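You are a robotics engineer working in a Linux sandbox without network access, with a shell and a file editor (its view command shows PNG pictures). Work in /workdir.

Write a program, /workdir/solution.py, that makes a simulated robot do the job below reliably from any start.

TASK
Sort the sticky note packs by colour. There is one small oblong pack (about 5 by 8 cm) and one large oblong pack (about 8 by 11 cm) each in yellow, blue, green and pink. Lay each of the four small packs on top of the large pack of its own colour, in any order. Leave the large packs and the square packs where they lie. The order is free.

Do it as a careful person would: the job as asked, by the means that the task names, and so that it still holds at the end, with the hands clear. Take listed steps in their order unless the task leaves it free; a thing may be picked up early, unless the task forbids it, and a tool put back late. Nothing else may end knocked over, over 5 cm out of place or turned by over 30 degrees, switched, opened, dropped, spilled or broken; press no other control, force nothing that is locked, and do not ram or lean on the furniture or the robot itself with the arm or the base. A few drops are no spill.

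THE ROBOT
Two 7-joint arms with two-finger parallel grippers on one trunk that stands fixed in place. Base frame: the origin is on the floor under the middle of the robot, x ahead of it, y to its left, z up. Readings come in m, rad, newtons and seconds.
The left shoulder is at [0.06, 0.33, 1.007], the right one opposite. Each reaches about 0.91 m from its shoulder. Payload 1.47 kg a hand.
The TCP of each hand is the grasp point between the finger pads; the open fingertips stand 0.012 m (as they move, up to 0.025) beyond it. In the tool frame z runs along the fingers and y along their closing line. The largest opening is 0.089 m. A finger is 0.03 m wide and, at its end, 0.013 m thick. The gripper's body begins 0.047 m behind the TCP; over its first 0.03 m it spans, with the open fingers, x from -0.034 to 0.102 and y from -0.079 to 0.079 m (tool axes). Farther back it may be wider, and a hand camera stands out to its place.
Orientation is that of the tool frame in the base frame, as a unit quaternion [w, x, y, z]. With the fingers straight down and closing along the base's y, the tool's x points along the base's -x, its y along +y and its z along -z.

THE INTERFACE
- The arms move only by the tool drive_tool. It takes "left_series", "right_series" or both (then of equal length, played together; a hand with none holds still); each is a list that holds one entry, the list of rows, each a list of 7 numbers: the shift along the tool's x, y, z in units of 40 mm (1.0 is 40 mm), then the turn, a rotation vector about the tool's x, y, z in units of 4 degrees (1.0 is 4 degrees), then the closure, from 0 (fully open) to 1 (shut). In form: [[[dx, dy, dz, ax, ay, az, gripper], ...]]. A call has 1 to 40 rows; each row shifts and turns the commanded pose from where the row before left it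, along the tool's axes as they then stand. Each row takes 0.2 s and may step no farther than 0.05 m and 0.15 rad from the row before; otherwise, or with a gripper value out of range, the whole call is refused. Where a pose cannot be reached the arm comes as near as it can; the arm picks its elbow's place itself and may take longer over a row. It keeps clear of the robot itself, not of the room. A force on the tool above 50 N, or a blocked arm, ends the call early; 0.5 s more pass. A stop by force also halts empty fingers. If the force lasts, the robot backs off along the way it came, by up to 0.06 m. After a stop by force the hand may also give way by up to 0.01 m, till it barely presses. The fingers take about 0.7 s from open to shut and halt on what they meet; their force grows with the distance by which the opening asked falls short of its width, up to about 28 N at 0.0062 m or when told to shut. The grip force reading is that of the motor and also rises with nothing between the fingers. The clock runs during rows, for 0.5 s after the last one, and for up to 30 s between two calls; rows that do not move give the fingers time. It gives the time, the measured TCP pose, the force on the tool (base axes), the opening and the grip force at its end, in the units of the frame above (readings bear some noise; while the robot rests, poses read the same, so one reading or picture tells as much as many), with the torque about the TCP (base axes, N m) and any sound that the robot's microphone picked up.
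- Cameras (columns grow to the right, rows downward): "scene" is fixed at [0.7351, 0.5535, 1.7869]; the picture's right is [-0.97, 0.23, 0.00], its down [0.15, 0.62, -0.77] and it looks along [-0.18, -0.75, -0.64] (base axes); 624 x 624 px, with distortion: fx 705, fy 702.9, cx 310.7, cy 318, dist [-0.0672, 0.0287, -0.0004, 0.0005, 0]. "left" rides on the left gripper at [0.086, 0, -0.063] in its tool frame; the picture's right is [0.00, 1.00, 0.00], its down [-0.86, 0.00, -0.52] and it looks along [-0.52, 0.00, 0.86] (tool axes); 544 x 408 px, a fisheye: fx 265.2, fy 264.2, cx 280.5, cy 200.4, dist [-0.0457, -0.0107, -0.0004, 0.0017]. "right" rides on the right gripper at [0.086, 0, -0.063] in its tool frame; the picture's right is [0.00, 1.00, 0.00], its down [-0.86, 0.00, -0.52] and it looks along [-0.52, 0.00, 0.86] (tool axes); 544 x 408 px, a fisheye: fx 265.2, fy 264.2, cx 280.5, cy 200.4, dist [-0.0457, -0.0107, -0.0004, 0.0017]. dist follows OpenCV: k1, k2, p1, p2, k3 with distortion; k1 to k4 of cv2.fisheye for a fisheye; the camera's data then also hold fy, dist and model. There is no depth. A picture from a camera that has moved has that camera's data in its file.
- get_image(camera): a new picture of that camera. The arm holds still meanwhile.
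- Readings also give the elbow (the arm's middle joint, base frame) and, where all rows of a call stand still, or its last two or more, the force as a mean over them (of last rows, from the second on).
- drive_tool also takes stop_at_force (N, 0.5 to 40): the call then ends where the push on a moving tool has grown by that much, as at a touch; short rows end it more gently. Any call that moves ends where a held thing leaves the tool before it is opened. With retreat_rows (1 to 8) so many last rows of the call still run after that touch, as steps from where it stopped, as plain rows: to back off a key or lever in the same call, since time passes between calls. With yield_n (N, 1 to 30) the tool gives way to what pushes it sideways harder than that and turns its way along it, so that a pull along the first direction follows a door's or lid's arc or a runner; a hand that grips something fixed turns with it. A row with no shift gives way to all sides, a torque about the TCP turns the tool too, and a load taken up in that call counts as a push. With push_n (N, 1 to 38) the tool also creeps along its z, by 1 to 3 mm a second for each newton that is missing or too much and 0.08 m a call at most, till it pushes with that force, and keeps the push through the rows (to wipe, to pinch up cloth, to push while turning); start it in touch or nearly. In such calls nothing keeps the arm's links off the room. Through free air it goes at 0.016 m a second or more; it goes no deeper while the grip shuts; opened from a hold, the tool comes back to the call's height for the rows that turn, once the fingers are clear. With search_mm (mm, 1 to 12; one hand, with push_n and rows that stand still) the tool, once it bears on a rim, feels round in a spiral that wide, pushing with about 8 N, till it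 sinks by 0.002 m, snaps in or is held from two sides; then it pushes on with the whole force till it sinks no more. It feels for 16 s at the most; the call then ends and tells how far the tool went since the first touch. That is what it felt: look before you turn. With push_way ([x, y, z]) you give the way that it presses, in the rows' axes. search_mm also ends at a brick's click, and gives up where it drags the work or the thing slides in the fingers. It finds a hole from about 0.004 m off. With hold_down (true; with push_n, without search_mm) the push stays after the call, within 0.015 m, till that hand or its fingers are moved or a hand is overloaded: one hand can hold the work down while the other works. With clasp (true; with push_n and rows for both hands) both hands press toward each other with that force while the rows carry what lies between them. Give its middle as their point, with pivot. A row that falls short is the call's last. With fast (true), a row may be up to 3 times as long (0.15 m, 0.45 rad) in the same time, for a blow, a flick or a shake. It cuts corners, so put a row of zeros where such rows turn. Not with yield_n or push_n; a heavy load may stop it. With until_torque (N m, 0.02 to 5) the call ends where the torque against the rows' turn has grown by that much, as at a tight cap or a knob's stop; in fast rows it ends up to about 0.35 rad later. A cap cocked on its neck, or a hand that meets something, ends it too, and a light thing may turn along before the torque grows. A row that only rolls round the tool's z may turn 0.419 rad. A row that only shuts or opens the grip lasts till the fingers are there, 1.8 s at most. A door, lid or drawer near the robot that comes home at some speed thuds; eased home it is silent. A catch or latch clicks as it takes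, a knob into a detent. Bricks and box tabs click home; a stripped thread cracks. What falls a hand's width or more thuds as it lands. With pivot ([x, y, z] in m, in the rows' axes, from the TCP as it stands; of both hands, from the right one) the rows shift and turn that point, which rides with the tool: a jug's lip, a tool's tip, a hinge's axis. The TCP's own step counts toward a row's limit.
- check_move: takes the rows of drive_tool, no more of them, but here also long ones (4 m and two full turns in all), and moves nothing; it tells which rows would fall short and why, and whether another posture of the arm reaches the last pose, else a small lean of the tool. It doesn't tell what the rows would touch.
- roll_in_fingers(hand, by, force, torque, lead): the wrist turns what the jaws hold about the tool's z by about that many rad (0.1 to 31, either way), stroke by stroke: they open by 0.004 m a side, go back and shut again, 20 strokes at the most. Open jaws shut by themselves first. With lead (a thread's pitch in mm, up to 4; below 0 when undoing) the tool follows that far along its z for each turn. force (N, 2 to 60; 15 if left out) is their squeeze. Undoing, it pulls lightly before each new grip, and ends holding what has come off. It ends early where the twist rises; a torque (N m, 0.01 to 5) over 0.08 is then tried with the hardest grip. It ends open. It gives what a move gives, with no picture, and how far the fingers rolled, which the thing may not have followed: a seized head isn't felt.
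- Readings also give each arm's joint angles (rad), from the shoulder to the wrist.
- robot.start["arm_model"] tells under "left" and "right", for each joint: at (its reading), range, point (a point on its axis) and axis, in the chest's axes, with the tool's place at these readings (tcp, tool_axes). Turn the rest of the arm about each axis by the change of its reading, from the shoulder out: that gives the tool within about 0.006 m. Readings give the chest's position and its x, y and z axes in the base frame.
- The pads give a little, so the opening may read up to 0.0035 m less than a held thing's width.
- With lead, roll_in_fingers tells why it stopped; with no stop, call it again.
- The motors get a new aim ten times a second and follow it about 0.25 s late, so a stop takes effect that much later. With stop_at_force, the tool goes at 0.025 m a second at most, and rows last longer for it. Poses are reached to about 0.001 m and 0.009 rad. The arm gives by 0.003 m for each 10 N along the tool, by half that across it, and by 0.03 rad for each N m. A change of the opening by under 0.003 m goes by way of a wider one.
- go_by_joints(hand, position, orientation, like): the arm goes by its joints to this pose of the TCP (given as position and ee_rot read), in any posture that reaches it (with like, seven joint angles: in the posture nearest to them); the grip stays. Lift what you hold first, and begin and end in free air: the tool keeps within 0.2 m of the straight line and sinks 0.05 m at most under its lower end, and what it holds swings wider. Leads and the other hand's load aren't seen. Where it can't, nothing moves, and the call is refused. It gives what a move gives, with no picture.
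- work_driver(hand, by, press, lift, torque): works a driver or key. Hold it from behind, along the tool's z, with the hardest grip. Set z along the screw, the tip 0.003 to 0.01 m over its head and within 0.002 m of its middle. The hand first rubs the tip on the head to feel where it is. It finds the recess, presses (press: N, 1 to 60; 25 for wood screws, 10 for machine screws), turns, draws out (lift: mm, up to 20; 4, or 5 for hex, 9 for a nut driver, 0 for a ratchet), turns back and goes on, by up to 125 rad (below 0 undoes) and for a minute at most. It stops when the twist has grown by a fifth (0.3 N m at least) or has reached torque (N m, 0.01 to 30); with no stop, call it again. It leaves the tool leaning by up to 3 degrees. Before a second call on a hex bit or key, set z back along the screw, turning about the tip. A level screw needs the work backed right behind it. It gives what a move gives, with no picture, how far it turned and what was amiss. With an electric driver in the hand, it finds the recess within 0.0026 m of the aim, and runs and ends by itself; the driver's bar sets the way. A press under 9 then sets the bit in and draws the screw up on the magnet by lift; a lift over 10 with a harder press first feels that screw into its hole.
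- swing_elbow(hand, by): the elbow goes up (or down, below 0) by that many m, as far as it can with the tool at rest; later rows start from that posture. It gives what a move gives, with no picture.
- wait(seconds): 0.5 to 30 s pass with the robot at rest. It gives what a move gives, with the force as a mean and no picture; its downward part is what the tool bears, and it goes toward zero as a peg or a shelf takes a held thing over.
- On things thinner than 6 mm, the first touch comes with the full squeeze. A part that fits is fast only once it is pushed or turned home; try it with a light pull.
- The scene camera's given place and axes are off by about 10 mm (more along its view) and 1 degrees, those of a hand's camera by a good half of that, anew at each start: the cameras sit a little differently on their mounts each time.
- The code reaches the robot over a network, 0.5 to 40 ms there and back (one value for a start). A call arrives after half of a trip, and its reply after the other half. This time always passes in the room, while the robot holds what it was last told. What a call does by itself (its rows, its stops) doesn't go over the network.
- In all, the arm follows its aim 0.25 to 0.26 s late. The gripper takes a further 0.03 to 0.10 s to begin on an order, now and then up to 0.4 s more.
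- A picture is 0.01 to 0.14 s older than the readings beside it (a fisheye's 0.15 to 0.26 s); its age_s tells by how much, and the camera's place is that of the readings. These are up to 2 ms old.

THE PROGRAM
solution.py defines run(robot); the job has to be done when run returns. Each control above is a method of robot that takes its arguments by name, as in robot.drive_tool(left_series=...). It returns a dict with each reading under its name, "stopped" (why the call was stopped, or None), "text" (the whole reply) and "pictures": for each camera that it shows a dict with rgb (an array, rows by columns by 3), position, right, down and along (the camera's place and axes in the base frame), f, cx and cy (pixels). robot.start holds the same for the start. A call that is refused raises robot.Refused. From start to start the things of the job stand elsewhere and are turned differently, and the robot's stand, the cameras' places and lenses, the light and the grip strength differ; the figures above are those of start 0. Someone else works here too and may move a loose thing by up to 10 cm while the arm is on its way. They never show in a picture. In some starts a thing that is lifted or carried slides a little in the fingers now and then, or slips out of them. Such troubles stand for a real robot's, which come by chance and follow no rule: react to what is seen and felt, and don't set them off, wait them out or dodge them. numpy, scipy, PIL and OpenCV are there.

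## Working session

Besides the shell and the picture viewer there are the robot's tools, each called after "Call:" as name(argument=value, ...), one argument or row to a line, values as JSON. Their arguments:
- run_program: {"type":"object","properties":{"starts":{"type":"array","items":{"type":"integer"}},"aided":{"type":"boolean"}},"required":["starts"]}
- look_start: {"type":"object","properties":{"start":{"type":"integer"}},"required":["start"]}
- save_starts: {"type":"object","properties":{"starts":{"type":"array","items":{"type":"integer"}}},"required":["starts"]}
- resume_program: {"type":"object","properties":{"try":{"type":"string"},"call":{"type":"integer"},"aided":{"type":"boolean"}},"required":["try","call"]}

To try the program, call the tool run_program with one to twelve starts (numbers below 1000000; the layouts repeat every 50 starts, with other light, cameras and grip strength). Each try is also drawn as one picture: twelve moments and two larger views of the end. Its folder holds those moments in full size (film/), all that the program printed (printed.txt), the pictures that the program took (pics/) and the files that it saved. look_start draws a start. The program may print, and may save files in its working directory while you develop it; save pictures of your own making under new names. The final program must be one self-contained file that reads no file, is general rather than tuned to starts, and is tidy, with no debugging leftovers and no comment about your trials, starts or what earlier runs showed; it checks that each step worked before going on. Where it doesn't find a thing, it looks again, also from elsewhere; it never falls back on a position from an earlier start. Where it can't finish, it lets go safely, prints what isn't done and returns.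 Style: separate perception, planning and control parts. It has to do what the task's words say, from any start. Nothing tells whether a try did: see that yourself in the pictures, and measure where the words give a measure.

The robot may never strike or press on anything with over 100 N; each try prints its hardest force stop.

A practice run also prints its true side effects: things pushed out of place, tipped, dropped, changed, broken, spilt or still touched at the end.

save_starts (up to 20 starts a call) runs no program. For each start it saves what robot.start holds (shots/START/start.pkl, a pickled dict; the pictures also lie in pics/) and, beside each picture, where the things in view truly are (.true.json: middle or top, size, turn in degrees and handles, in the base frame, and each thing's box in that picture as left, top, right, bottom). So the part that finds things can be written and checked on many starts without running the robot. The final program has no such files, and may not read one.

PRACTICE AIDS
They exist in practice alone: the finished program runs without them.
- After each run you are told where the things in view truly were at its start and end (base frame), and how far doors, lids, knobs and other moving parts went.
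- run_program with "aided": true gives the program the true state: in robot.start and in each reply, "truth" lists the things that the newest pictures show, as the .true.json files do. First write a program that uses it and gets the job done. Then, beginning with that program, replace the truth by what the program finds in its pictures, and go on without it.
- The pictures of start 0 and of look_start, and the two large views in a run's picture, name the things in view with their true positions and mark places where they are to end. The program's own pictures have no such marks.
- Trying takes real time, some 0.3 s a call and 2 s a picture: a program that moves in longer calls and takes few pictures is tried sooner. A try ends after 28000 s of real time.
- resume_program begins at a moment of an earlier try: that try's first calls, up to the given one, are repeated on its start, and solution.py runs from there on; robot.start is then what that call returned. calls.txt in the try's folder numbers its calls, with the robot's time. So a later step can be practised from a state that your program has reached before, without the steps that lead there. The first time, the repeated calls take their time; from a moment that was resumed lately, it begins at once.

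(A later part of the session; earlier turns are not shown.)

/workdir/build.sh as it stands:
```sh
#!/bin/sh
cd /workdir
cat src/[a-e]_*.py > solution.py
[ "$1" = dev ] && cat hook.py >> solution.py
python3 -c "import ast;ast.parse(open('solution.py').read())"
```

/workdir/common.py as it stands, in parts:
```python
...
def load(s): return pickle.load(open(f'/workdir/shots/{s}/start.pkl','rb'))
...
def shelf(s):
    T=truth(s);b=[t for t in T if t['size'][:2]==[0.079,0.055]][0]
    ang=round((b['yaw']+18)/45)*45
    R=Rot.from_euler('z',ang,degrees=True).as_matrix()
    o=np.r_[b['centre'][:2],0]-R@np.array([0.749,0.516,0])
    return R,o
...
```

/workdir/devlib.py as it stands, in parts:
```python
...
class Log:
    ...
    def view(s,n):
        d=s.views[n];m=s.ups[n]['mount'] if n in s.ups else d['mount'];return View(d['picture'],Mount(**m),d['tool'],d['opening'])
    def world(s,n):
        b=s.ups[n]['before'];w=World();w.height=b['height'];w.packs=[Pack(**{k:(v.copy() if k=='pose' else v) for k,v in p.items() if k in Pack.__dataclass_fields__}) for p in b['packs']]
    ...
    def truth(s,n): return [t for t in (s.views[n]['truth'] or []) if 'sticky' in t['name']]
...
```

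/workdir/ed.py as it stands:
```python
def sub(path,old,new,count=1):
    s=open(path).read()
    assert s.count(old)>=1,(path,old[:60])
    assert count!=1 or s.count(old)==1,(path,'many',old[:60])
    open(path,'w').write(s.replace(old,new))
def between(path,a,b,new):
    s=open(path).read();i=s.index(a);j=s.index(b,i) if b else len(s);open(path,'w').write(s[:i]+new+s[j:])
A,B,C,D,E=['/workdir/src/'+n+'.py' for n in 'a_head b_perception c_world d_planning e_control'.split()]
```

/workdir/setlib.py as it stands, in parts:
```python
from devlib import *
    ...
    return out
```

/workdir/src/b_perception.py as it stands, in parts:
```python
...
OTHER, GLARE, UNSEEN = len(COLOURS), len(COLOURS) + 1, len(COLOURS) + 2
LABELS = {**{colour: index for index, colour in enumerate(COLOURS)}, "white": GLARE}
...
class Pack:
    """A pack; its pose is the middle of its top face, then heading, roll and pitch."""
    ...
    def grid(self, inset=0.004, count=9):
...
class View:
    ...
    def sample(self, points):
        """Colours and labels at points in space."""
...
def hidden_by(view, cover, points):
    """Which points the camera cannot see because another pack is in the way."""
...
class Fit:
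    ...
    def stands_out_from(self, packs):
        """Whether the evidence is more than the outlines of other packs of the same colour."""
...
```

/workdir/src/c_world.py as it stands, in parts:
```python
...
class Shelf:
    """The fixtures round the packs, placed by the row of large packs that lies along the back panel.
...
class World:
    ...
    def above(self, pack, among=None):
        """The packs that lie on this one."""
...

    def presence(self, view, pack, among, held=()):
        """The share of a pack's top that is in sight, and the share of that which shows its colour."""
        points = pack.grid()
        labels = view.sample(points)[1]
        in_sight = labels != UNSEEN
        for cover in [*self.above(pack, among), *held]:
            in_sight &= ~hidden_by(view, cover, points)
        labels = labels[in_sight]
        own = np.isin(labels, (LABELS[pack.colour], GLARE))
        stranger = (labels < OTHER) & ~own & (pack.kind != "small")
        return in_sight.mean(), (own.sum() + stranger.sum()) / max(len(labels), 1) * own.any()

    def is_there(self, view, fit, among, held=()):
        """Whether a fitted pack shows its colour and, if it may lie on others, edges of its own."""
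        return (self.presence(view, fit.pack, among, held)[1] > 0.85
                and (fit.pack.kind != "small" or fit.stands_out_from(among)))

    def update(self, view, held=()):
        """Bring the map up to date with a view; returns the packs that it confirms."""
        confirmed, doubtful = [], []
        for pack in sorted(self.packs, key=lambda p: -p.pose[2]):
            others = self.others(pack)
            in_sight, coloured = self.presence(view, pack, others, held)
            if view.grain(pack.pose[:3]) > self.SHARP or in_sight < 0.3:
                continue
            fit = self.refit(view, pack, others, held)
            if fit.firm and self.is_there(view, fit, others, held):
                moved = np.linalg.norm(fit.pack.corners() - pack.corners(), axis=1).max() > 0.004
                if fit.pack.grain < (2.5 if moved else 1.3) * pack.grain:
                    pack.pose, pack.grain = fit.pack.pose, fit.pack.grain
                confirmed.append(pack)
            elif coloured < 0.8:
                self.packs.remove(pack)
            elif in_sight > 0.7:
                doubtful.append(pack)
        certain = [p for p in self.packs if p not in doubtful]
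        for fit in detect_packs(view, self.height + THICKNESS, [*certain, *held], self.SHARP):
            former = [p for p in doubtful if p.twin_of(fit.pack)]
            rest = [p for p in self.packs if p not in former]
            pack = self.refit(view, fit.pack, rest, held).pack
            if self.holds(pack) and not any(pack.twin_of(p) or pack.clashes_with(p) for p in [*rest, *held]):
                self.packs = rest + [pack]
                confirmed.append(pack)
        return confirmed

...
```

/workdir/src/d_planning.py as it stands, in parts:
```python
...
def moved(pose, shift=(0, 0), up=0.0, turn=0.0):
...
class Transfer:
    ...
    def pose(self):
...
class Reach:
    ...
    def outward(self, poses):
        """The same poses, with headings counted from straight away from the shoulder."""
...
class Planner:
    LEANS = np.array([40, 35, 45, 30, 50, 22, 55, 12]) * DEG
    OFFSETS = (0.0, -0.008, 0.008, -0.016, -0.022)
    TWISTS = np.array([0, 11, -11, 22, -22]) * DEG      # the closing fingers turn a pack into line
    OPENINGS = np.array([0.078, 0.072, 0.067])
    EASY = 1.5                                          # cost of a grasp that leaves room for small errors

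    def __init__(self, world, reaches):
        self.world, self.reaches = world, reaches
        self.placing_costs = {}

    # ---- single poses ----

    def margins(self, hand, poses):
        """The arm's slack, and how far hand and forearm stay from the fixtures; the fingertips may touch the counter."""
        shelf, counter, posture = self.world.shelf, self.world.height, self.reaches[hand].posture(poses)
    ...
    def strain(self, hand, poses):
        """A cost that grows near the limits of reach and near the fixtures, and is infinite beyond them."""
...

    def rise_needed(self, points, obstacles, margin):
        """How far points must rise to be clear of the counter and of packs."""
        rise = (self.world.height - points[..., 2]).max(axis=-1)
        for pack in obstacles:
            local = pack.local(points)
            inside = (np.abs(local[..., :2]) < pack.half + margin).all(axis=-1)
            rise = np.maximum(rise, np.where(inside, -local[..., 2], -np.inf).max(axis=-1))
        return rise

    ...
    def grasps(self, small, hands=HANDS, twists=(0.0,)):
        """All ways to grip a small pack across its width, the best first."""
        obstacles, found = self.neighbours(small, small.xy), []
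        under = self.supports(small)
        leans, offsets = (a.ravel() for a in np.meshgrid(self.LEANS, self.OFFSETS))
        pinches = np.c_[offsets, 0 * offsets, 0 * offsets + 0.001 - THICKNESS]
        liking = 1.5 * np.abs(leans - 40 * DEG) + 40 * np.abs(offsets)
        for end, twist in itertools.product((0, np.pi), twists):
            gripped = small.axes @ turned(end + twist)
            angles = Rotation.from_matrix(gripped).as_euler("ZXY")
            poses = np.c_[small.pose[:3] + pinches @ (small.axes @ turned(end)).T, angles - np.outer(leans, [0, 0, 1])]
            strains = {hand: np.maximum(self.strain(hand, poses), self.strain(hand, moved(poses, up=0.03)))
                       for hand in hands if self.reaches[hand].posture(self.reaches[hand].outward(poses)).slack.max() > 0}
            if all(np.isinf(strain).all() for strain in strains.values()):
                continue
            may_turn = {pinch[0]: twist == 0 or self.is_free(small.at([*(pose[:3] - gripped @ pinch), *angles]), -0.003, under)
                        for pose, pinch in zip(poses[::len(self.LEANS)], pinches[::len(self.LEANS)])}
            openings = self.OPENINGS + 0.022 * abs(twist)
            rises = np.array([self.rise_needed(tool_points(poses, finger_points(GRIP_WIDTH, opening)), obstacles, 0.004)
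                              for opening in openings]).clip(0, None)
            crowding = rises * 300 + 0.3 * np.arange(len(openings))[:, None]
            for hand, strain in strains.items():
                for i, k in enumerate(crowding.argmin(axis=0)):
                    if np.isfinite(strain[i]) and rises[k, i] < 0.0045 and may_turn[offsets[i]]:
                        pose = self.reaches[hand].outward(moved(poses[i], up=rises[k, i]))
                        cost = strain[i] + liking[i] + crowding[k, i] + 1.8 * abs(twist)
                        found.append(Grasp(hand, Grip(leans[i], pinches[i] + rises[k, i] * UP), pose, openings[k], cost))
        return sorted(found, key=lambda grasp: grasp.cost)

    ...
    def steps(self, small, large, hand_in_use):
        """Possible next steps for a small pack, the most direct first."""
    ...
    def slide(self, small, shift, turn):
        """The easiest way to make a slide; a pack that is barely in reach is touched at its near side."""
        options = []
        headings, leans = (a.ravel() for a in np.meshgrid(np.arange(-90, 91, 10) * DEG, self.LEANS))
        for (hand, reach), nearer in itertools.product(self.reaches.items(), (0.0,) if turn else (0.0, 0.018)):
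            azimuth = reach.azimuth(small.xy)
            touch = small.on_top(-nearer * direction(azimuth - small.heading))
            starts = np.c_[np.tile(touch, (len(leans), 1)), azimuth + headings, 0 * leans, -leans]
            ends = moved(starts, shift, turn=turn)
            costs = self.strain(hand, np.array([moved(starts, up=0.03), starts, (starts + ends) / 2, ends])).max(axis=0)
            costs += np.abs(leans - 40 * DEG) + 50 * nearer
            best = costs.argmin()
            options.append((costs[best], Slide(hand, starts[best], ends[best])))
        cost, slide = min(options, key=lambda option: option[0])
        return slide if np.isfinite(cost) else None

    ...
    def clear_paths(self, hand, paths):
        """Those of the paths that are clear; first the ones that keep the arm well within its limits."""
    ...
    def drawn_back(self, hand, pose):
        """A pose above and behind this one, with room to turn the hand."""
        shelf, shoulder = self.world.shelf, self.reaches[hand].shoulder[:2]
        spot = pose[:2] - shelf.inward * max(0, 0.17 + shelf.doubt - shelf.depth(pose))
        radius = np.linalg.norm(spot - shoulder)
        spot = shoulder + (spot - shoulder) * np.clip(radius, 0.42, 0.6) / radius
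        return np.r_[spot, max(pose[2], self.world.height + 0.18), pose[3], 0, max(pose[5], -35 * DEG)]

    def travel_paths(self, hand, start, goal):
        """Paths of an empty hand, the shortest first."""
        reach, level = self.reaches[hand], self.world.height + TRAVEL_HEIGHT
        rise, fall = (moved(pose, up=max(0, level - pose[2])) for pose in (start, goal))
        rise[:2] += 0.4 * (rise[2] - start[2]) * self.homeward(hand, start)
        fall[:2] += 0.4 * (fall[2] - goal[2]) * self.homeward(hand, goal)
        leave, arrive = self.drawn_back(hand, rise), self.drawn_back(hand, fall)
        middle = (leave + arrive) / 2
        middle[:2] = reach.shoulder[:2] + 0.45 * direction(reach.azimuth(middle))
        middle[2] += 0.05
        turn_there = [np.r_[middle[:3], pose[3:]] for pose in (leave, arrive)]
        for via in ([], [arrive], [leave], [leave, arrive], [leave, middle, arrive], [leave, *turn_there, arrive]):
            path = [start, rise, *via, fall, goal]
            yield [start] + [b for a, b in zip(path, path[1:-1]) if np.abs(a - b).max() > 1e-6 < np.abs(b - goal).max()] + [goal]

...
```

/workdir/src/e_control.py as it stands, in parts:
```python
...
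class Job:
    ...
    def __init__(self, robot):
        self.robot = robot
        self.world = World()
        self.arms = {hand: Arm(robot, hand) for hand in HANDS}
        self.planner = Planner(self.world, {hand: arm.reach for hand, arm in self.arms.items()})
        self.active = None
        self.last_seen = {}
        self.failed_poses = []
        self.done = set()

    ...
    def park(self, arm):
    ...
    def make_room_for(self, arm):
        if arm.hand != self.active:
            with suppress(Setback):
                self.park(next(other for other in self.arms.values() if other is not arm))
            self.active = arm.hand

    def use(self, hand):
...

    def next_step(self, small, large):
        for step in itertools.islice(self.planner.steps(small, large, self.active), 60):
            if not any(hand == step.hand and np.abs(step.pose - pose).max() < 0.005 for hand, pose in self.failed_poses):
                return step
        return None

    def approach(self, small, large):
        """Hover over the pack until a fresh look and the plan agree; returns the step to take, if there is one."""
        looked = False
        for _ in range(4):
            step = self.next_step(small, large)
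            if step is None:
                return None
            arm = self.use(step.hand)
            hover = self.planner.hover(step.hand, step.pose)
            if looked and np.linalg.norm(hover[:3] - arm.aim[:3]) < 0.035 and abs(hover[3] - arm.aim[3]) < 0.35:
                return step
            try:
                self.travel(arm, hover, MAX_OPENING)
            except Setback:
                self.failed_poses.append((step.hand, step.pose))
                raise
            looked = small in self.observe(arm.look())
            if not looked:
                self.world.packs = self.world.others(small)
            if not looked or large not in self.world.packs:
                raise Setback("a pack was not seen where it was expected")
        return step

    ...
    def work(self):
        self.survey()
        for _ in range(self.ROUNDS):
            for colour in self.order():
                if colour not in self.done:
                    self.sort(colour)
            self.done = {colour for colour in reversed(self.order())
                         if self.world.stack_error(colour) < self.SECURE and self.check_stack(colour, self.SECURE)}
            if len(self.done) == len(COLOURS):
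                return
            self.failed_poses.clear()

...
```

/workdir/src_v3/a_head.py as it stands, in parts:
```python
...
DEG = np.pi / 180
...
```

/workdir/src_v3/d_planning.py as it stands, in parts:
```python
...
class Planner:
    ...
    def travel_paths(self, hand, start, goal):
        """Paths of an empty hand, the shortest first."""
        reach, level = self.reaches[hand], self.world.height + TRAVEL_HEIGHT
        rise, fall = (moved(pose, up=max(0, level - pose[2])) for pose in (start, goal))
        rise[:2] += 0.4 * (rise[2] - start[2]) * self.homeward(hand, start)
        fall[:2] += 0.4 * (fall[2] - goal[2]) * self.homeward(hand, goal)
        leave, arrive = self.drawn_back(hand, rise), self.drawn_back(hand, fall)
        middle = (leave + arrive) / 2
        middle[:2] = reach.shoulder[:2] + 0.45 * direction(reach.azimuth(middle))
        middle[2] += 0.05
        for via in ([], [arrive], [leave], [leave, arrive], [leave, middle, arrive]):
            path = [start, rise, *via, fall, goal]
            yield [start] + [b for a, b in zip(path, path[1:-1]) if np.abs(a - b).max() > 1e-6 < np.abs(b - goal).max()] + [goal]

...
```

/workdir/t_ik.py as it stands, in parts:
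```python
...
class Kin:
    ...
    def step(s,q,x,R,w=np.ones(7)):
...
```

View /workdir/view/show.png

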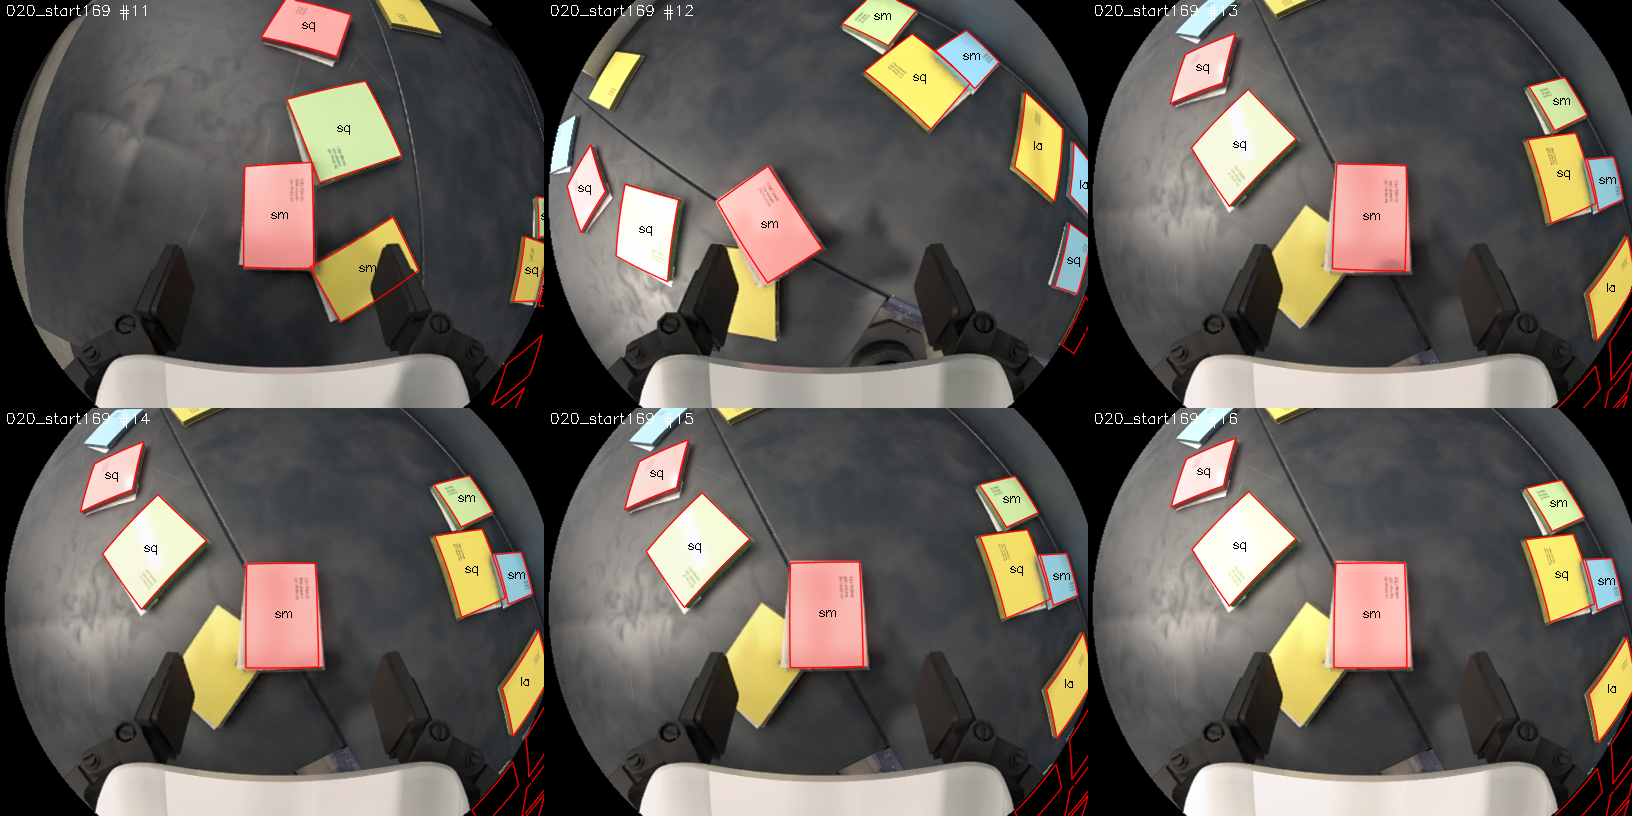

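```bash
cd /workdir; export OMP_NUM_THREADS=1 OPENBLAS_NUM_THREADS=1
python3 - <<'E'
from ed import *
sub(D,"""        turn_there = [np.r_[middle[:3], pose[3:]] for pose in (leave, arrive)]
        for via in ([], [arrive], [leave], [leave, arrive], [leave, middle, arrive], [leave, *turn_there, arrive]):
""","""        for via in ([], [arrive], [leave], [leave, arrive], [leave, middle, arrive]):
""")
sub(D,"max(pose[2], self.world.height + 0.18), pose[3]","max(pose[2], self.world.height + 0.18 + shelf.doubt), pose[3]")
sub(E,"""        if arm.hand != self.active:
            with suppress(Setback):
                self.park(next(other for other in self.arms.values() if other is not arm))
            self.active = arm.hand
""","""        with suppress(Setback):
            self.park(next(other for other in self.arms.values() if other is not arm))
        self.active = arm.hand
""")
E
python3 t_park.py v
cat > t_park2.py <<'E'
# all shelves against start poses of other starts with the same shelf facing
from devlib import *
import types
SK={**pickle.load(open('sk0.pkl','rb')),**pickle.load(open('sk1.pkl','rb'))}
D={s:load(s) for s in SK};rng=np.random.default_rng(0);n=bad=0
face={s:round(np.arctan2(*shelf(s)[0][1::-1,0])/DEG) for s in SK}
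print(set(face.values()))
for s in sorted(SK):
  for t in rng.choice([t for t in SK if face[t]==face[s] and (D[t]['right_position'][1]>-.2)==(D[s]['right_position'][1]>-.2)],6):
    job=Job(types.SimpleNamespace(start=D[t]));w=job.world
    w.packs=[Pack(**p) for p in SK[s]];w.shelf=Shelf(w.packs,.06)
    for h,arm in job.arms.items():
        rest=job.planner.rest(h);n+=1
        if next(job.planner.clear_paths(h,job.planner.travel_paths(h,arm.aim,rest)),None) is None:
            bad+=1;print(s,t,h,arm.aim[:3].round(3),(arm.aim[3:]/DEG).round(),'start',np.round(job.planner.margins(h,arm.aim),3),'rest',np.round(job.planner.margins(h,rest),3))
print(n,bad)
E
python3 t_park2.py
```

```text
{0, -45, -90}
1308 0
```

```bash
cd /workdir; export OMP_NUM_THREADS=1 OPENBLAS_NUM_THREADS=1; cp -r src src_v4; grep -n "presence" -r src *.py | grep -v "^solution"; 
python3 - <<'E'
from ed import *
between(C,"    def presence(self","    def update(self",'''    def presence(self, view, pack, among, held=()):
        """The share of a pack's top that is in sight, and the shares of that with its own colour and with another."""
        points = pack.grid()
        labels = view.sample(points)[1]
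        in_sight = labels != UNSEEN
        for cover in [*self.above(pack, among), *held]:
            in_sight &= ~hidden_by(view, cover, points)
        own = in_sight & np.isin(labels, (LABELS[pack.colour], GLARE))
        foreign = in_sight & (labels < OTHER) & ~own
        return in_sight.mean(), own.sum() / max(in_sight.sum(), 1), foreign.sum() / max(in_sight.sum(), 1)

    def is_there(self, view, fit, among, held=()):
        """Whether a fitted pack shows its colour and, if it may lie on others, edges of its own."""
        _, own, foreign = self.presence(view, fit.pack, among, held)
        if fit.pack.kind == "small":
            return own > 0.85 and fit.stands_out_from(among)
        return own > 0.1 and own + foreign > 0.85

''')
sub(C,"in_sight, coloured = self.presence(view, pack, others, held)","in_sight, own, foreign = self.presence(view, pack, others, held)")
sub(C,"            elif coloured < 0.8:\n","            elif own < 0.1 or own + foreign < 0.8:      # another colour may be a pack that has come to lie on it\n")
sub(D,"""        self.placing_costs = {}

    # ---- single poses ----
""","""        self.placing_costs = {}
        self.failures = []          # hands and poses of steps that went wrong

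    # ---- single poses ----
""")
sub(D,"""that leaves room for small errors
""","""that leaves room for small errors
    ALIKE = np.array([0.006, 0.006, 0.006, 8 * DEG, 8 * DEG, 12 * DEG])
""")
sub(D,"""    def rise_needed(self""",'''    def untried(self, hand, poses, costs):
        """The costs of poses, infinite for those much like one with which the hand has failed."""
        failed = np.reshape([step.pose for step in self.failures if step.hand == hand], (-1, 1, 6))
        alike = (np.abs(self.reaches[hand].outward(poses) - failed) < self.ALIKE).all(axis=-1)
        return np.where(alike.any(axis=0), np.inf, costs)

    def rise_needed(self''')
sub(D,"# hands and poses of steps that went wrong","# steps that went wrong")
sub(D,"""            strains = {hand: np.maximum(self.strain(hand, poses), self.strain(hand, moved(poses, up=0.03)))
""","""            strains = {hand: self.untried(hand, poses, self.strain(hand, [poses, moved(poses, up=0.03)]).max(axis=0))
""")
sub(D,"""            costs += np.abs(leans - 40 * DEG) + 50 * nearer
""","""            costs = self.untried(hand, starts, costs + np.abs(leans - 40 * DEG) + 50 * nearer)
""")
between(E,"    def next_step(self","    def approach(self",'''    def next_step(self, small, large):
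        return next(self.planner.steps(small, large, self.active), None)

''')
sub(E,"""                self.failed_poses.append((step.hand, step.pose))
                raise""","""                self.planner.failures.append(step)
                raise""")
sub(E,"                    self.failed_poses.append((step.hand, step.pose))","                    self.planner.failures.append(step)")
sub(E,"            self.failed_poses.clear()","            self.planner.failures.clear()")
sub(E,"        self.failed_poses = []\n","")
E
cat ed.py; grep -n failed_poses -r src mock.py hook.py
python3 - <<'E'
from devlib import *
lg=Log('020_start169');w=lg.world(12)
for n in (12,13,14):
    r=w.update(lg.view(n));print(n,[(p.kind[:2]+p.colour[0],p.pose[:3].round(3),(p.pose[3:]/DEG).round()) for p in w.packs if p.kind=='small' and p.colour in('pink','yellow')],[p.kind[:2]+p.colour[0] for p in r])
print([(t['centre'],t['yaw'],t['tilt']) for t in lg.truth(13) if 'small' in t['name']])
E
```

```text
src/c_world.py:172:    def presence(self, view, pack, among, held=()):
src/c_world.py:186:        return (self.presence(view, fit.pack, among, held)[1] > 0.85
src/c_world.py:194:            in_sight, coloured = self.presence(view, pack, others, held)
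setlib.py:15:        if w.presence(v,p,w.others(p),H)[0]>=need: out.append(p)
t_dbg.py:5:    print('  ',f.pack.kind,f.pack.colour,f.pack.pose.round(3),'agr%.2f'%f.agreement,f.firm,f.complete,'vis',e.visible,[m[e.sides==k].round(1).tolist() for k in range(4)],w.presence(v,f.pack))
t_dbg.py:7:    lg=Log(run);v=lg.view(n);w=lg.world(n);p=w.find('small',c);print(run,n,p.pose.round(3),w.presence(v,p))
t_own.py:27:                if w.presence(v,p,w.others(p))[0]<.9: continue
t_own.py:29:            elif p is not None and w.presence(v,L,w.others(L))[0]>.9:
def sub(path,old,new,count=1):
    s=open(path).read()
    assert s.count(old)>=1,(path,old[:60])
    assert count!=1 or s.count(old)==1,(path,'many',old[:60])
    open(path,'w').write(s.replace(old,new))
def between(path,a,b,new):
    s=open(path).read();i=s.index(a);j=s.index(b,i) if b else len(s);open(path,'w').write(s[:i]+new+s[j:])
A,B,C,D,E=['/workdir/src/'+n+'.py' for n in 'a_head b_perception c_world d_planning e_control'.split()]
12 [('smy', array([0.402, 0.594, 0.93 ]), array([27.,  0.,  0.])), ('smp', array([0.462, 0.604, 0.937]), array([63.,  5.,  7.]))] ['smb', 'sqg', 'smg', 'sqy', 'lay', 'sqp', 'smp']
13 [('smy', array([0.402, 0.594, 0.93 ]), array([27.,  0.,  0.])), ('smp', array([0.462, 0.604, 0.938]), array([63.,  5.,  7.]))] ['smp', 'smb', 'sqg', 'sqy', 'sqp', 'smg']
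14 [('smy', array([0.402, 0.594, 0.93 ]), array([27.,  0.,  0.])), ('smp', array([0.463, 0.604, 0.938]), array([63.,  5.,  7.]))] ['smp', 'smb', 'smg', 'sqy', 'sqg', 'sqp']
[([0.399, 0.593, 0.925], -153.0, 0), ([0.699, 0.516, 0.933], -18.0, 6), ([0.693, 0.617, 0.925], -4.0, 0), ([0.459, 0.605, 0.933], -117.0, 9)]
```

```bash
cd /workdir; export OMP_NUM_THREADS=1 OPENBLAS_NUM_THREADS=1; cat mk.sh; (timeout 550 python3 t_drop.py 011_start12 011_start18 011_start20 011_start3 2>&1 | tail -15) & (timeout 550 python3 t_lab.py 11 0 2>&1 | tail -8); wait
```

```text
#!/bin/sh
# mk.sh seeds starts... : runs the kinematic mock on two cores
export OMP_NUM_THREADS=1 OPENBLAS_NUM_THREADS=1
cd /workdir; S=$1; shift
echo "$@" | tr ' ' '\n' | timeout 560 xargs -P2 -I{} python3 mock.py "$S" {} 2>&1 | sort -n | cut -c1-230
011_start12 {'uok': 34, 'rok': 15, 'miss': 2, 'BAD': 0} 32g:miss/t0 40g:miss/t12
011_start18 {'uok': 39, 'rok': 18, 'miss': 3, 'BAD': 0} 36g:miss/t0 40g:miss/t0 81y:miss/t0
011_start20 {'uok': 17, 'rok': 19, 'miss': 3, 'BAD': 0} 35g:miss/t0 43g:miss/t11 67y:miss/t0
011_start3 {'uok': 36, 'rok': 16, 'miss': 2, 'BAD': 0} 35g:miss/t0 47g:miss/t9
  bad 0  
  miss 4 4_start58#5:sqg 4_start58#11:sqg 4_start58#16:sqg 4_start58#28:sqg
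x2.2 {'ok': 139, 'found': 166, 'missed': 4, 'none': 31} err mm [0.7 2.2 6.6] 1.0s/view
  bad 0  
  miss 3 8_start14#6:smb 1_start12#81:lay 1_start20#44:smg
dim {'ok': 168, 'found': 156, 'missed': 14, 'none': 2} err mm [0.5 1.8 4. ] 1.0s/view
  bad 2 D:1_start12#70:lab>sqb D:4_start54#22:lab>sqb 
  miss 11 8_start14#6:smb 8_start25#20:lab 1_start12#48:lab 1_start12#48:smb 1_start12#81:lay 1_start18#66:lab 1_start20#55:lab 1_start20#55:smb 2_start9#17:smb 4_start53#11:lag 4_start54#11:lag
```

```bash
cd /workdir; ./build.sh dev; ./mk.sh "[0]" 0 3 6 9 12 13 14 18 20 25 113 66 72 156
```

```text
0/0 done4 picks4 t118 go14 short0 J3<24 J5<97 J6>-2 J7<164 cpu12 []
3/0 done4 picks4 t114 go11 short0 J3<29 J5<69 J6>-5 J7<143 cpu11 []
6/0 done4 picks4 t113 go11 short0 J3<25 J5<99 J6>2 J7<149 cpu11 []
9/0 done4 picks4 t122 go15 short0 J3<24 J5<99 J6>2 J7<153 cpu9 []
12/0 done4 picks4 t140 go24 short0 J3<24 J5<72 J6>2 J7<156 cpu11 []
13/0 done4 picks4 t116 go13 short0 J3<24 J5<99 J6>2 J7<125 cpu12 []
14/0 done4 picks5 t164 go24 short0 J3<25 J5<65 J6>9 J7<165 cpu32 []
18/0 done4 picks4 t113 go10 short0 J3<28 J5<71 J6>-4 J7<146 cpu9 []
20/0 done4 picks4 t117 go14 short0 J3<24 J5<72 J6>9 J7<155 cpu10 []
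25/0 done4 picks4 t134 go17 short0 J3<26 J5<92 J6>17 J7<165 cpu11 []
66/0 done4 picks4 t115 go11 short0 J3<24 J5<99 J6>2 J7<162 cpu13 []
72/0 done4 picks4 t133 go22 short0 J3<24 J5<92 J6>2 J7<127 cpu20 []
113/0 done4 picks4 t116 go13 short0 J3<24 J5<99 J6>2 J7<129 cpu11 []
156/0 done4 picks4 t112 go11 short0 J3<25 J5<99 J6>2 J7<150 cpu20 []
```

Call:
run_program(
  starts=[113,169,6,66,72,156],
  aided=true,
)

```text
start 113: the program ran to its end; ended at 267 s after 214 calls; force stops 0; side effects: none; picture: runs/021_start113/film.png
truly, at the start (base frame, m): small sticky note pack middle [0.464, 0.603, 0.925], turned -23.0 degrees; large sticky note pack middle [0.687, 0.393, 0.925], turned -84.0 degrees; small sticky note pack middle [0.699, 0.516, 0.933], turned -18.0 degrees; large sticky note pack middle [0.688, 0.272, 0.925], turned -86.0 degrees; small sticky note pack middle [0.693, 0.617, 0.925], turned -4.0 degrees; large sticky note pack middle [0.686, 0.138, 0.925], turned -93.0 degrees; small sticky note pack middle [0.265, 0.66, 0.925], turned -69.0 degrees; large sticky note pack middle [0.682, 0.019, 0.925], turned -94.0 degrees; square sticky note pack middle [0.515, 0.149, 0.925], turned -94.0 degrees; square sticky note pack middle [0.585, 0.019, 0.925], turned -93.0 degrees; face mask pouch middle [0.536, -0.188, 1.003], turned -94.0 degrees; bottle cap middle [0.495, 0.047, 0.826], turned -90.0 degrees; bottle cap middle [0.495, -0.016, 0.826], turned -86.0 degrees; face mask pouch middle [0.587, -0.171, 0.998], turned -92.0 degrees; bottle cap middle [0.495, 0.111, 0.826], turned -85.0 degrees; bottle cap middle [0.495, 0.174, 0.826], turned -94.0 degrees
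truly, at the end (base frame, m): small sticky note pack middle [0.69, 0.394, 0.935], turned 6.0 degrees; large sticky note pack middle [0.687, 0.394, 0.925], turned -84.0 degrees; small sticky note pack middle [0.69, 0.275, 0.935], turned 5.0 degrees; large sticky note pack middle [0.688, 0.272, 0.925], turned -85.0 degrees; small sticky note pack middle [0.684, 0.14, 0.935], turned -3.0 degrees; large sticky note pack middle [0.686, 0.138, 0.925], turned -93.0 degrees; small sticky note pack middle [0.682, 0.02, 0.935], turned 166.0 degrees; large sticky note pack middle [0.682, 0.019, 0.925], turned -94.0 degrees; arm sleeve pack middle [0.536, -0.482, 1.035], turned -93.0 degrees; arm sleeve pack middle [0.56, -0.426, 1.016], turned -92.0 degrees; arm sleeve pack middle [0.583, -0.436, 0.998], turned -96.0 degrees; arm sleeve pack middle [0.616, -0.621, 1.045], turned -85.0 degrees; arm sleeve pack middle [0.616, -0.601, 1.024], turned -91.0 degrees; face mask pouch middle [0.542, -0.296, 1.001], turned -98.0 degrees; arm sleeve pack middle [0.612, -0.592, 1.002], turned -88.0 degrees; face mask pouch middle [0.638, -0.393, 0.985], turned -90.0 degrees
pink: the pack slipped out of the fingers
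Done: each small pack lies on the large pack of its colour.
t=267s cpu=42s calls=214 views=27 h=0.9205

start 169: the program ran to its end; ended at 294 s after 242 calls; force stops 0; side effects: none; picture: runs/021_start169/film.png
truly, at the start (base frame, m): small sticky note pack middle [0.399, 0.593, 0.925], turned -153.0 degrees; large sticky note pack middle [0.669, 0.395, 0.925], turned -177.0 degrees; small sticky note pack middle [0.699, 0.516, 0.933], turned -18.0 degrees; large sticky note pack middle [0.688, 0.272, 0.925], turned -86.0 degrees; small sticky note pack middle [0.693, 0.617, 0.925], turned -4.0 degrees; large sticky note pack middle [0.686, 0.138, 0.925], turned -93.0 degrees; small sticky note pack middle [0.264, 0.654, 0.925], turned -76.0 degrees; large sticky note pack middle [0.682, 0.019, 0.925], turned -94.0 degrees; square sticky note pack middle [0.388, 0.709, 0.925], turned -73.0 degrees; square sticky note pack middle [0.369, 0.832, 0.925], turned -111.0 degrees; square sticky note pack middle [0.515, 0.149, 0.925], turned -94.0 degrees; face mask pouch middle [0.536, -0.188, 1.003], turned -94.0 degrees; square sticky note pack middle [0.585, 0.019, 0.925], turned -93.0 degrees; face mask pouch middle [0.587, -0.171, 0.998], turned -92.0 degrees; bottle cap middle [0.495, 0.047, 0.826], turned -90.0 degrees; bottle cap middle [0.495, -0.016, 0.826], turned -86.0 degrees
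truly, at the end (base frame, m): small sticky note pack middle [0.668, 0.393, 0.935], turned -158.0 degrees; large sticky note pack middle [0.669, 0.395, 0.925], turned -177.0 degrees; small sticky note pack middle [0.689, 0.276, 0.935], turned 5.0 degrees; large sticky note pack middle [0.688, 0.272, 0.925], turned -86.0 degrees; small sticky note pack middle [0.684, 0.139, 0.935], turned -3.0 degrees; large sticky note pack middle [0.686, 0.138, 0.925], turned -93.0 degrees; small sticky note pack middle [0.686, 0.02, 0.935], turned 166.0 degrees; large sticky note pack middle [0.682, 0.019, 0.925], turned -94.0 degrees; arm sleeve pack middle [0.536, -0.482, 1.035], turned -93.0 degrees; arm sleeve pack middle [0.56, -0.426, 1.016], turned -92.0 degrees; arm sleeve pack middle [0.583, -0.436, 0.998], turned -96.0 degrees; arm sleeve pack middle [0.616, -0.621, 1.045], turned -85.0 degrees; arm sleeve pack middle [0.616, -0.601, 1.024], turned -91.0 degrees; face mask pouch middle [0.542, -0.296, 1.001], turned -98.0 degrees; arm sleeve pack middle [0.612, -0.592, 1.002], turned -88.0 degrees; face mask pouch middle [0.638, -0.393, 0.985], turned -90.0 degrees
pink: the pack slipped out of the fingers
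pink: the pack slipped out of the fingers
green: a finger landed on something
green: a pack was not seen where it was expected
Done: each small pack lies on the large pack of its colour.
t=294s cpu=46s calls=242 views=33 h=0.9210

start 6: the program ran to its end; ended at 304 s after 252 calls; force stops 0; side effects: none; picture: runs/021_start6/film.png
truly, at the start (base frame, m): small sticky note pack middle [0.473, 0.585, 0.925], turned 23.0 degrees; large sticky note pack middle [0.687, 0.393, 0.925], turned -84.0 degrees; small sticky note pack middle [0.699, 0.516, 0.933], turned -18.0 degrees; large sticky note pack middle [0.688, 0.272, 0.925], turned -86.0 degrees; small sticky note pack middle [0.692, 0.667, 0.925], turned 170.0 degrees; large sticky note pack middle [0.686, 0.138, 0.925], turned -93.0 degrees; small sticky note pack middle [0.292, 0.695, 0.925], turned -85.0 degrees; large sticky note pack middle [0.682, 0.019, 0.925], turned -94.0 degrees; square sticky note pack middle [0.515, 0.149, 0.925], turned -94.0 degrees; square sticky note pack middle [0.585, 0.019, 0.925], turned -93.0 degrees; face mask pouch middle [0.536, -0.188, 1.003], turned -94.0 degrees; face mask pouch middle [0.587, -0.171, 0.998], turned -92.0 degrees; square sticky note pack middle [0.583, 0.267, 0.925], turned -81.0 degrees; face mask pouch middle [0.626, -0.178, 0.996], turned -93.0 degrees; square sticky note pack middle [0.388, 0.709, 0.925], turned -73.0 degrees; square sticky note pack middle [0.641, 0.55, 0.925], turned -105.0 degrees
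truly, at the end (base frame, m): small sticky note pack middle [0.691, 0.393, 0.935], turned 6.0 degrees; large sticky note pack middle [0.687, 0.393, 0.925], turned -84.0 degrees; small sticky note pack middle [0.689, 0.275, 0.935], turned 5.0 degrees; large sticky note pack middle [0.689, 0.272, 0.925], turned -85.0 degrees; small sticky note pack middle [0.69, 0.139, 0.935], turned 177.0 degrees; large sticky note pack middle [0.687, 0.137, 0.925], turned -93.0 degrees; small sticky note pack middle [0.685, 0.018, 0.935], turned 136.0 degrees; large sticky note pack middle [0.682, 0.019, 0.925], turned -94.0 degrees; arm sleeve pack middle [0.536, -0.482, 1.035], turned -93.0 degrees; arm sleeve pack middle [0.56, -0.426, 1.016], turned -92.0 degrees; arm sleeve pack middle [0.583, -0.436, 0.998], turned -96.0 degrees; arm sleeve pack middle [0.616, -0.621, 1.045], turned -85.0 degrees; arm sleeve pack middle [0.616, -0.601, 1.024], turned -91.0 degrees; face mask pouch middle [0.542, -0.296, 1.001], turned -98.0 degrees; arm sleeve pack middle [0.612, -0.592, 1.002], turned -88.0 degrees; face mask pouch middle [0.638, -0.393, 0.985], turned -90.0 degrees
pink: the pack slipped out of the fingers
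pink: the pack slipped out of the fingers
pink: the pack slipped out of the fingers
Done: each small pack lies on the large pack of its colour.
t=304s cpu=46s calls=252 views=31 h=0.9208

start 66: the program ran to its end; ended at 216 s after 166 calls; force stops 0; side effects: none; picture: runs/021_start66/film.png
truly, at the start (base frame, m): small sticky note pack middle [0.381, 0.57, 0.925], turned 96.0 degrees; large sticky note pack middle [0.668, 0.409, 0.925], turned 13.0 degrees; small sticky note pack middle [0.699, 0.516, 0.933], turned -18.0 degrees; large sticky note pack middle [0.688, 0.272, 0.925], turned -86.0 degrees; small sticky note pack middle [0.693, 0.617, 0.925], turned -4.0 degrees; large sticky note pack middle [0.686, 0.138, 0.925], turned -93.0 degrees; small sticky note pack middle [0.26, 0.677, 0.925], turned -81.0 degrees; large sticky note pack middle [0.682, 0.019, 0.925], turned -94.0 degrees; square sticky note pack middle [0.515, 0.149, 0.925], turned -94.0 degrees; square sticky note pack middle [0.585, 0.019, 0.925], turned -93.0 degrees; face mask pouch middle [0.536, -0.188, 1.003], turned -94.0 degrees; face mask pouch middle [0.587, -0.171, 0.998], turned -92.0 degrees; square sticky note pack middle [0.583, 0.267, 0.925], turned -81.0 degrees; face mask pouch middle [0.626, -0.178, 0.996], turned -93.0 degrees; face mask pouch middle [0.542, -0.296, 1.001], turned -98.0 degrees; rice wine bottle middle [0.495, 0.047, 0.731], turned -90.0 degrees
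truly, at the end (base frame, m): small sticky note pack middle [0.669, 0.411, 0.935], turned 33.0 degrees; large sticky note pack middle [0.668, 0.409, 0.925], turned 13.0 degrees; small sticky note pack middle [0.688, 0.275, 0.935], turned 4.0 degrees; large sticky note pack middle [0.689, 0.272, 0.925], turned -86.0 degrees; small sticky note pack middle [0.683, 0.14, 0.935], turned -7.0 degrees; large sticky note pack middle [0.686, 0.138, 0.925], turned -93.0 degrees; small sticky note pack middle [0.681, 0.02, 0.935], turned 166.0 degrees; large sticky note pack middle [0.682, 0.019, 0.925], turned -94.0 degrees; arm sleeve pack middle [0.536, -0.482, 1.035], turned -93.0 degrees; arm sleeve pack middle [0.56, -0.426, 1.016], turned -92.0 degrees; arm sleeve pack middle [0.583, -0.436, 0.998], turned -96.0 degrees; arm sleeve pack middle [0.616, -0.621, 1.045], turned -85.0 degrees; arm sleeve pack middle [0.616, -0.601, 1.024], turned -91.0 degrees; face mask pouch middle [0.542, -0.296, 1.001], turned -98.0 degrees; arm sleeve pack middle [0.612, -0.592, 1.002], turned -88.0 degrees; face mask pouch middle [0.638, -0.393, 0.985], turned -90.0 degrees
Done: each small pack lies on the large pack of its colour.
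t=216s cpu=39s calls=166 views=25 h=0.9202

start 72: the program ran to its end; ended at 239 s after 193 calls; force stops 0; side effects: none; picture: runs/021_start72/film.png
truly, at the start (base frame, m): small sticky note pack middle [0.285, 0.602, 0.925], turned 19.0 degrees; large sticky note pack middle [0.637, 0.393, 0.925], turned -84.0 degrees; small sticky note pack middle [0.649, 0.516, 0.933], turned -18.0 degrees; large sticky note pack middle [0.638, 0.272, 0.925], turned -86.0 degrees; small sticky note pack middle [0.643, 0.617, 0.925], turned -4.0 degrees; large sticky note pack middle [0.622, 0.145, 0.925], turned -18.0 degrees; small sticky note pack middle [0.175, 0.682, 0.925], turned 106.0 degrees; large sticky note pack middle [0.632, 0.019, 0.925], turned -94.0 degrees; square sticky note pack middle [0.465, 0.149, 0.925], turned -94.0 degrees; square sticky note pack middle [0.535, 0.019, 0.925], turned -93.0 degrees; bottle cap middle [0.445, 0.047, 0.826], turned -90.0 degrees; face mask pouch middle [0.486, -0.188, 1.003], turned -94.0 degrees; bottle cap middle [0.445, 0.111, 0.826], turned -85.0 degrees; bottle cap middle [0.445, -0.016, 0.826], turned -86.0 degrees; face mask pouch middle [0.537, -0.171, 0.998], turned -92.0 degrees; bottle cap middle [0.445, 0.174, 0.826], turned -94.0 degrees
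truly, at the end (base frame, m): small sticky note pack middle [0.64, 0.394, 0.935], turned 6.0 degrees; large sticky note pack middle [0.637, 0.393, 0.925], turned -84.0 degrees; small sticky note pack middle [0.638, 0.275, 0.935], turned 4.0 degrees; large sticky note pack middle [0.639, 0.272, 0.925], turned -85.0 degrees; small sticky note pack middle [0.618, 0.146, 0.935], turned 1.0 degrees; large sticky note pack middle [0.622, 0.145, 0.925], turned -18.0 degrees; small sticky note pack middle [0.631, 0.012, 0.935], turned -14.0 degrees; large sticky note pack middle [0.632, 0.019, 0.925], turned -94.0 degrees; arm sleeve pack middle [0.486, -0.482, 1.035], turned -93.0 degrees; arm sleeve pack middle [0.51, -0.426, 1.016], turned -92.0 degrees; arm sleeve pack middle [0.533, -0.436, 0.998], turned -96.0 degrees; arm sleeve pack middle [0.566, -0.621, 1.045], turned -85.0 degrees; arm sleeve pack middle [0.566, -0.601, 1.024], turned -91.0 degrees; arm sleeve pack middle [0.562, -0.592, 1.002], turned -88.0 degrees; face mask pouch middle [0.492, -0.296, 1.001], turned -98.0 degrees; face mask pouch middle [0.588, -0.393, 0.985], turned -90.0 degrees
blue: the pack slipped out of the fingers
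Done: each small pack lies on the large pack of its colour.
t=239s cpu=43s calls=193 views=27 h=0.9206

start 156: the program ran to its end; ended at 232 s after 175 calls; force stops 0; side effects: none; picture: runs/021_start156/film.png
truly, at the start (base frame, m): small sticky note pack middle [0.473, 0.585, 0.925], turned 23.0 degrees; large sticky note pack middle [0.687, 0.393, 0.925], turned -84.0 degrees; small sticky note pack middle [0.699, 0.516, 0.933], turned -18.0 degrees; large sticky note pack middle [0.688, 0.272, 0.925], turned -86.0 degrees; small sticky note pack middle [0.692, 0.667, 0.925], turned 170.0 degrees; large sticky note pack middle [0.686, 0.138, 0.925], turned -93.0 degrees; small sticky note pack middle [0.292, 0.695, 0.925], turned -85.0 degrees; large sticky note pack middle [0.682, 0.019, 0.925], turned -94.0 degrees; square sticky note pack middle [0.515, 0.149, 0.925], turned -94.0 degrees; square sticky note pack middle [0.585, 0.019, 0.925], turned -93.0 degrees; face mask pouch middle [0.536, -0.188, 1.003], turned -94.0 degrees; face mask pouch middle [0.587, -0.171, 0.998], turned -92.0 degrees; square sticky note pack middle [0.583, 0.267, 0.925], turned -81.0 degrees; face mask pouch middle [0.626, -0.178, 0.996], turned -93.0 degrees; square sticky note pack middle [0.388, 0.709, 0.925], turned -73.0 degrees; face mask pouch middle [0.542, -0.296, 1.001], turned -98.0 degrees
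truly, at the end (base frame, m): small sticky note pack middle [0.69, 0.394, 0.935], turned 6.0 degrees; large sticky note pack middle [0.687, 0.393, 0.925], turned -84.0 degrees; small sticky note pack middle [0.689, 0.275, 0.935], turned 4.0 degrees; large sticky note pack middle [0.688, 0.272, 0.925], turned -86.0 degrees; small sticky note pack middle [0.688, 0.139, 0.935], turned 177.0 degrees; large sticky note pack middle [0.686, 0.138, 0.925], turned -93.0 degrees; small sticky note pack middle [0.682, 0.019, 0.935], turned 166.0 degrees; large sticky note pack middle [0.682, 0.019, 0.925], turned -94.0 degrees; arm sleeve pack middle [0.536, -0.482, 1.035], turned -93.0 degrees; arm sleeve pack middle [0.56, -0.426, 1.016], turned -92.0 degrees; arm sleeve pack middle [0.583, -0.436, 0.998], turned -96.0 degrees; arm sleeve pack middle [0.616, -0.621, 1.045], turned -85.0 degrees; arm sleeve pack middle [0.616, -0.601, 1.024], turned -91.0 degrees; face mask pouch middle [0.542, -0.296, 1.001], turned -98.0 degrees; arm sleeve pack middle [0.612, -0.592, 1.002], turned -88.0 degrees; face mask pouch middle [0.638, -0.393, 0.985], turned -90.0 degrees
Done: each small pack lies on the large pack of its colour.
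t=232s cpu=42s calls=175 views=25 h=0.9206
```

```bash
cd /workdir; grep -n "sort(green" runs/021_start169/trace.txt; awk '/sort\(green/{f=1} f{print} /sort\(pink/{if(f)exit}' runs/021_start169/trace.txt | cut -c1-210 | head -50
```

```text
89: 148.1 c110 > sort(green)
 148.1 c110 > sort(green)
 148.1 c110  > next_step(small-green[0.697 0.617 0.9310|176 -0 -0], large-green[0.686 0.140 0.9310|87 -0 0])
 148.1 c110  < next_step Transfer(left L45 p[ 0.  0. -9.] op0.08222369678982627 c1.1 [0.697 0.617 0.9220|7 0 -45] spot=None)
 148.1 c110  > park(right)
 148.1 c110  > travel(left, [0.662 0.613 0.9770|7 0 -45], 0.0890)
 162.6 c122  update view#16 n=14 smb:2/-1/-1 smg:3/1/0 lay:0/1/-0
 162.6 c122  > next_step(small-green[0.696 0.617 0.9310|176 -0 -0], large-green[0.686 0.140 0.9310|87 -0 0])
 162.6 c122  < next_step Transfer(left L45 p[ 0.  0. -9.] op0.08222369678982627 c1.1 [0.696 0.617 0.9220|7 0 -45] spot=None)
 162.6 c122  > park(right)
 162.6 c122  > pick(left, grasp, small-green[0.696 0.617 0.9310|176 -0 -0])
 162.6 c122   > descend(left, grasp, 0.0030, [[0.693 0.617 0.9320|7 0 -45] [0.686 0.617 0.9540|7 0 -45]])
 166.7 c125    ! drive_tool stopped: stopped in row 7 (left hand): the force on the tool changed by as much as was asked; the c
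 166.7 c125   < descend 0.0078
 168.2 c126  < pick RAISED a finger landed on something
 168.2 c126  > next_step(small-green[0.696 0.617 0.9310|176 -0 -0], large-green[0.686 0.140 0.9310|87 -0 0])
 168.2 c126  < next_step Transfer(left L50 p[ 8.  0. -9.] op0.078 c1.1 [0.704 0.616 0.9220|-4 0 -50] spot=None)
 168.2 c126  > park(right)
 168.2 c126  > travel(left, [0.669 0.618 0.9770|-4 0 -50], 0.0890)
 170.4 c130  update view#17 n=13 smb:3/-1/-1 lay:1/1/-0 GONE {('small', 'green')}
 170.4 c130  > look_at([0.696 0.617], height=0.2000, aside=0.0000)
 170.4 c130   > park(right)
 170.4 c130   > travel(left, [0.633 0.588 0.9932|24 0 -35], 0.0890)
 175.0 c135  < look_at view#18
 175.0 c135  update view#18 n=14 smb:2/-1/-0 sqy:3/1/0 lay:1/1/-0 smg:3/1/0
 175.0 c135  > next_step(small-green[0.685 0.686 0.9310|3 -0 0], large-green[0.686 0.140 0.9310|87 -0 0])
 175.0 c135  < next_step Transfer(left L45 p[ 0.  0. -9.] op0.078 c0.5 [0.685 0.686 0.9220|3 -0 -45] spot=None)
 175.0 c135  > park(right)
 175.0 c135  > travel(left, [0.650 0.684 0.9770|3 0 -45], 0.0890)
 179.6 c140  update view#19 n=14 smb:2/-1/-0 smg:3/1/0
 179.6 c140  > next_step(small-green[0.685 0.686 0.9310|3 -0 0], large-green[0.686 0.140 0.9310|87 -0 0])
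 179.6 c140  < next_step Transfer(left L45 p[ 0.  0. -9.] op0.078 c0.5 [0.685 0.686 0.9220|3 -0 -45] spot=None)
 179.6 c140  > park(right)
 179.6 c140  > pick(left, grasp, small-green[0.685 0.686 0.9310|3 -0 0])
 179.6 c140   > descend(left, grasp, 0.0030, [[0.682 0.686 0.9320|3 -0 -45] [0.675 0.686 0.9540|3 0 -45]])
 187.9 c146  > bring_to_large(left, green)
 187.9 c146   > carry(left, [0.686 0.140 0.9410|-3 0 0])
 193.6 c149   > look_in_hand(left, green)
 194.7 c151    update view#20 n=13 smp:4/1/0 lay:1/1/-0 sqb:2/1/0 sqp:3/1/-0 lab:4/1/0 lap:2/1/0 lag:1/1/0 smg:3/-0/0
 194.7 c151   < look_in_hand [smp lay sqb sqp lab lap lag]
 194.7 c151  < bring_to_large [0.686 0.139 0.9410|-3 0 0]
 194.7 c151  > lay_down(left, green, [0.686 0.139 0.9410|-3 0 0])
 199.5 c154   ! drive_tool stopped: stopped in row 7 (left hand): the force on the tool changed by as much as was asked; the c
 199.5 c154   > release(left, green)
 201.7 c156  > check_stack(green, 0.0100)
 201.7 c156   > look_at([0.686 0.139], 0.2000, aside=0.0900)
 201.7 c156    > park(right)
 201.7 c156    > travel(left, [0.622 0.249 0.9932|-17 0 -35], 0.0890)
 204.4 c160   < look_at view#21
 204.4 c160   update view#21 n=14 smg:3/1/0 smp:4/1/0 smb:2/-1/-0 sqp:3/1/-0 lay:0/1/-0 lag:2/1/0 lap:2/1/0 lab:5/1/0
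 204.4 c160  < check_stack True
```

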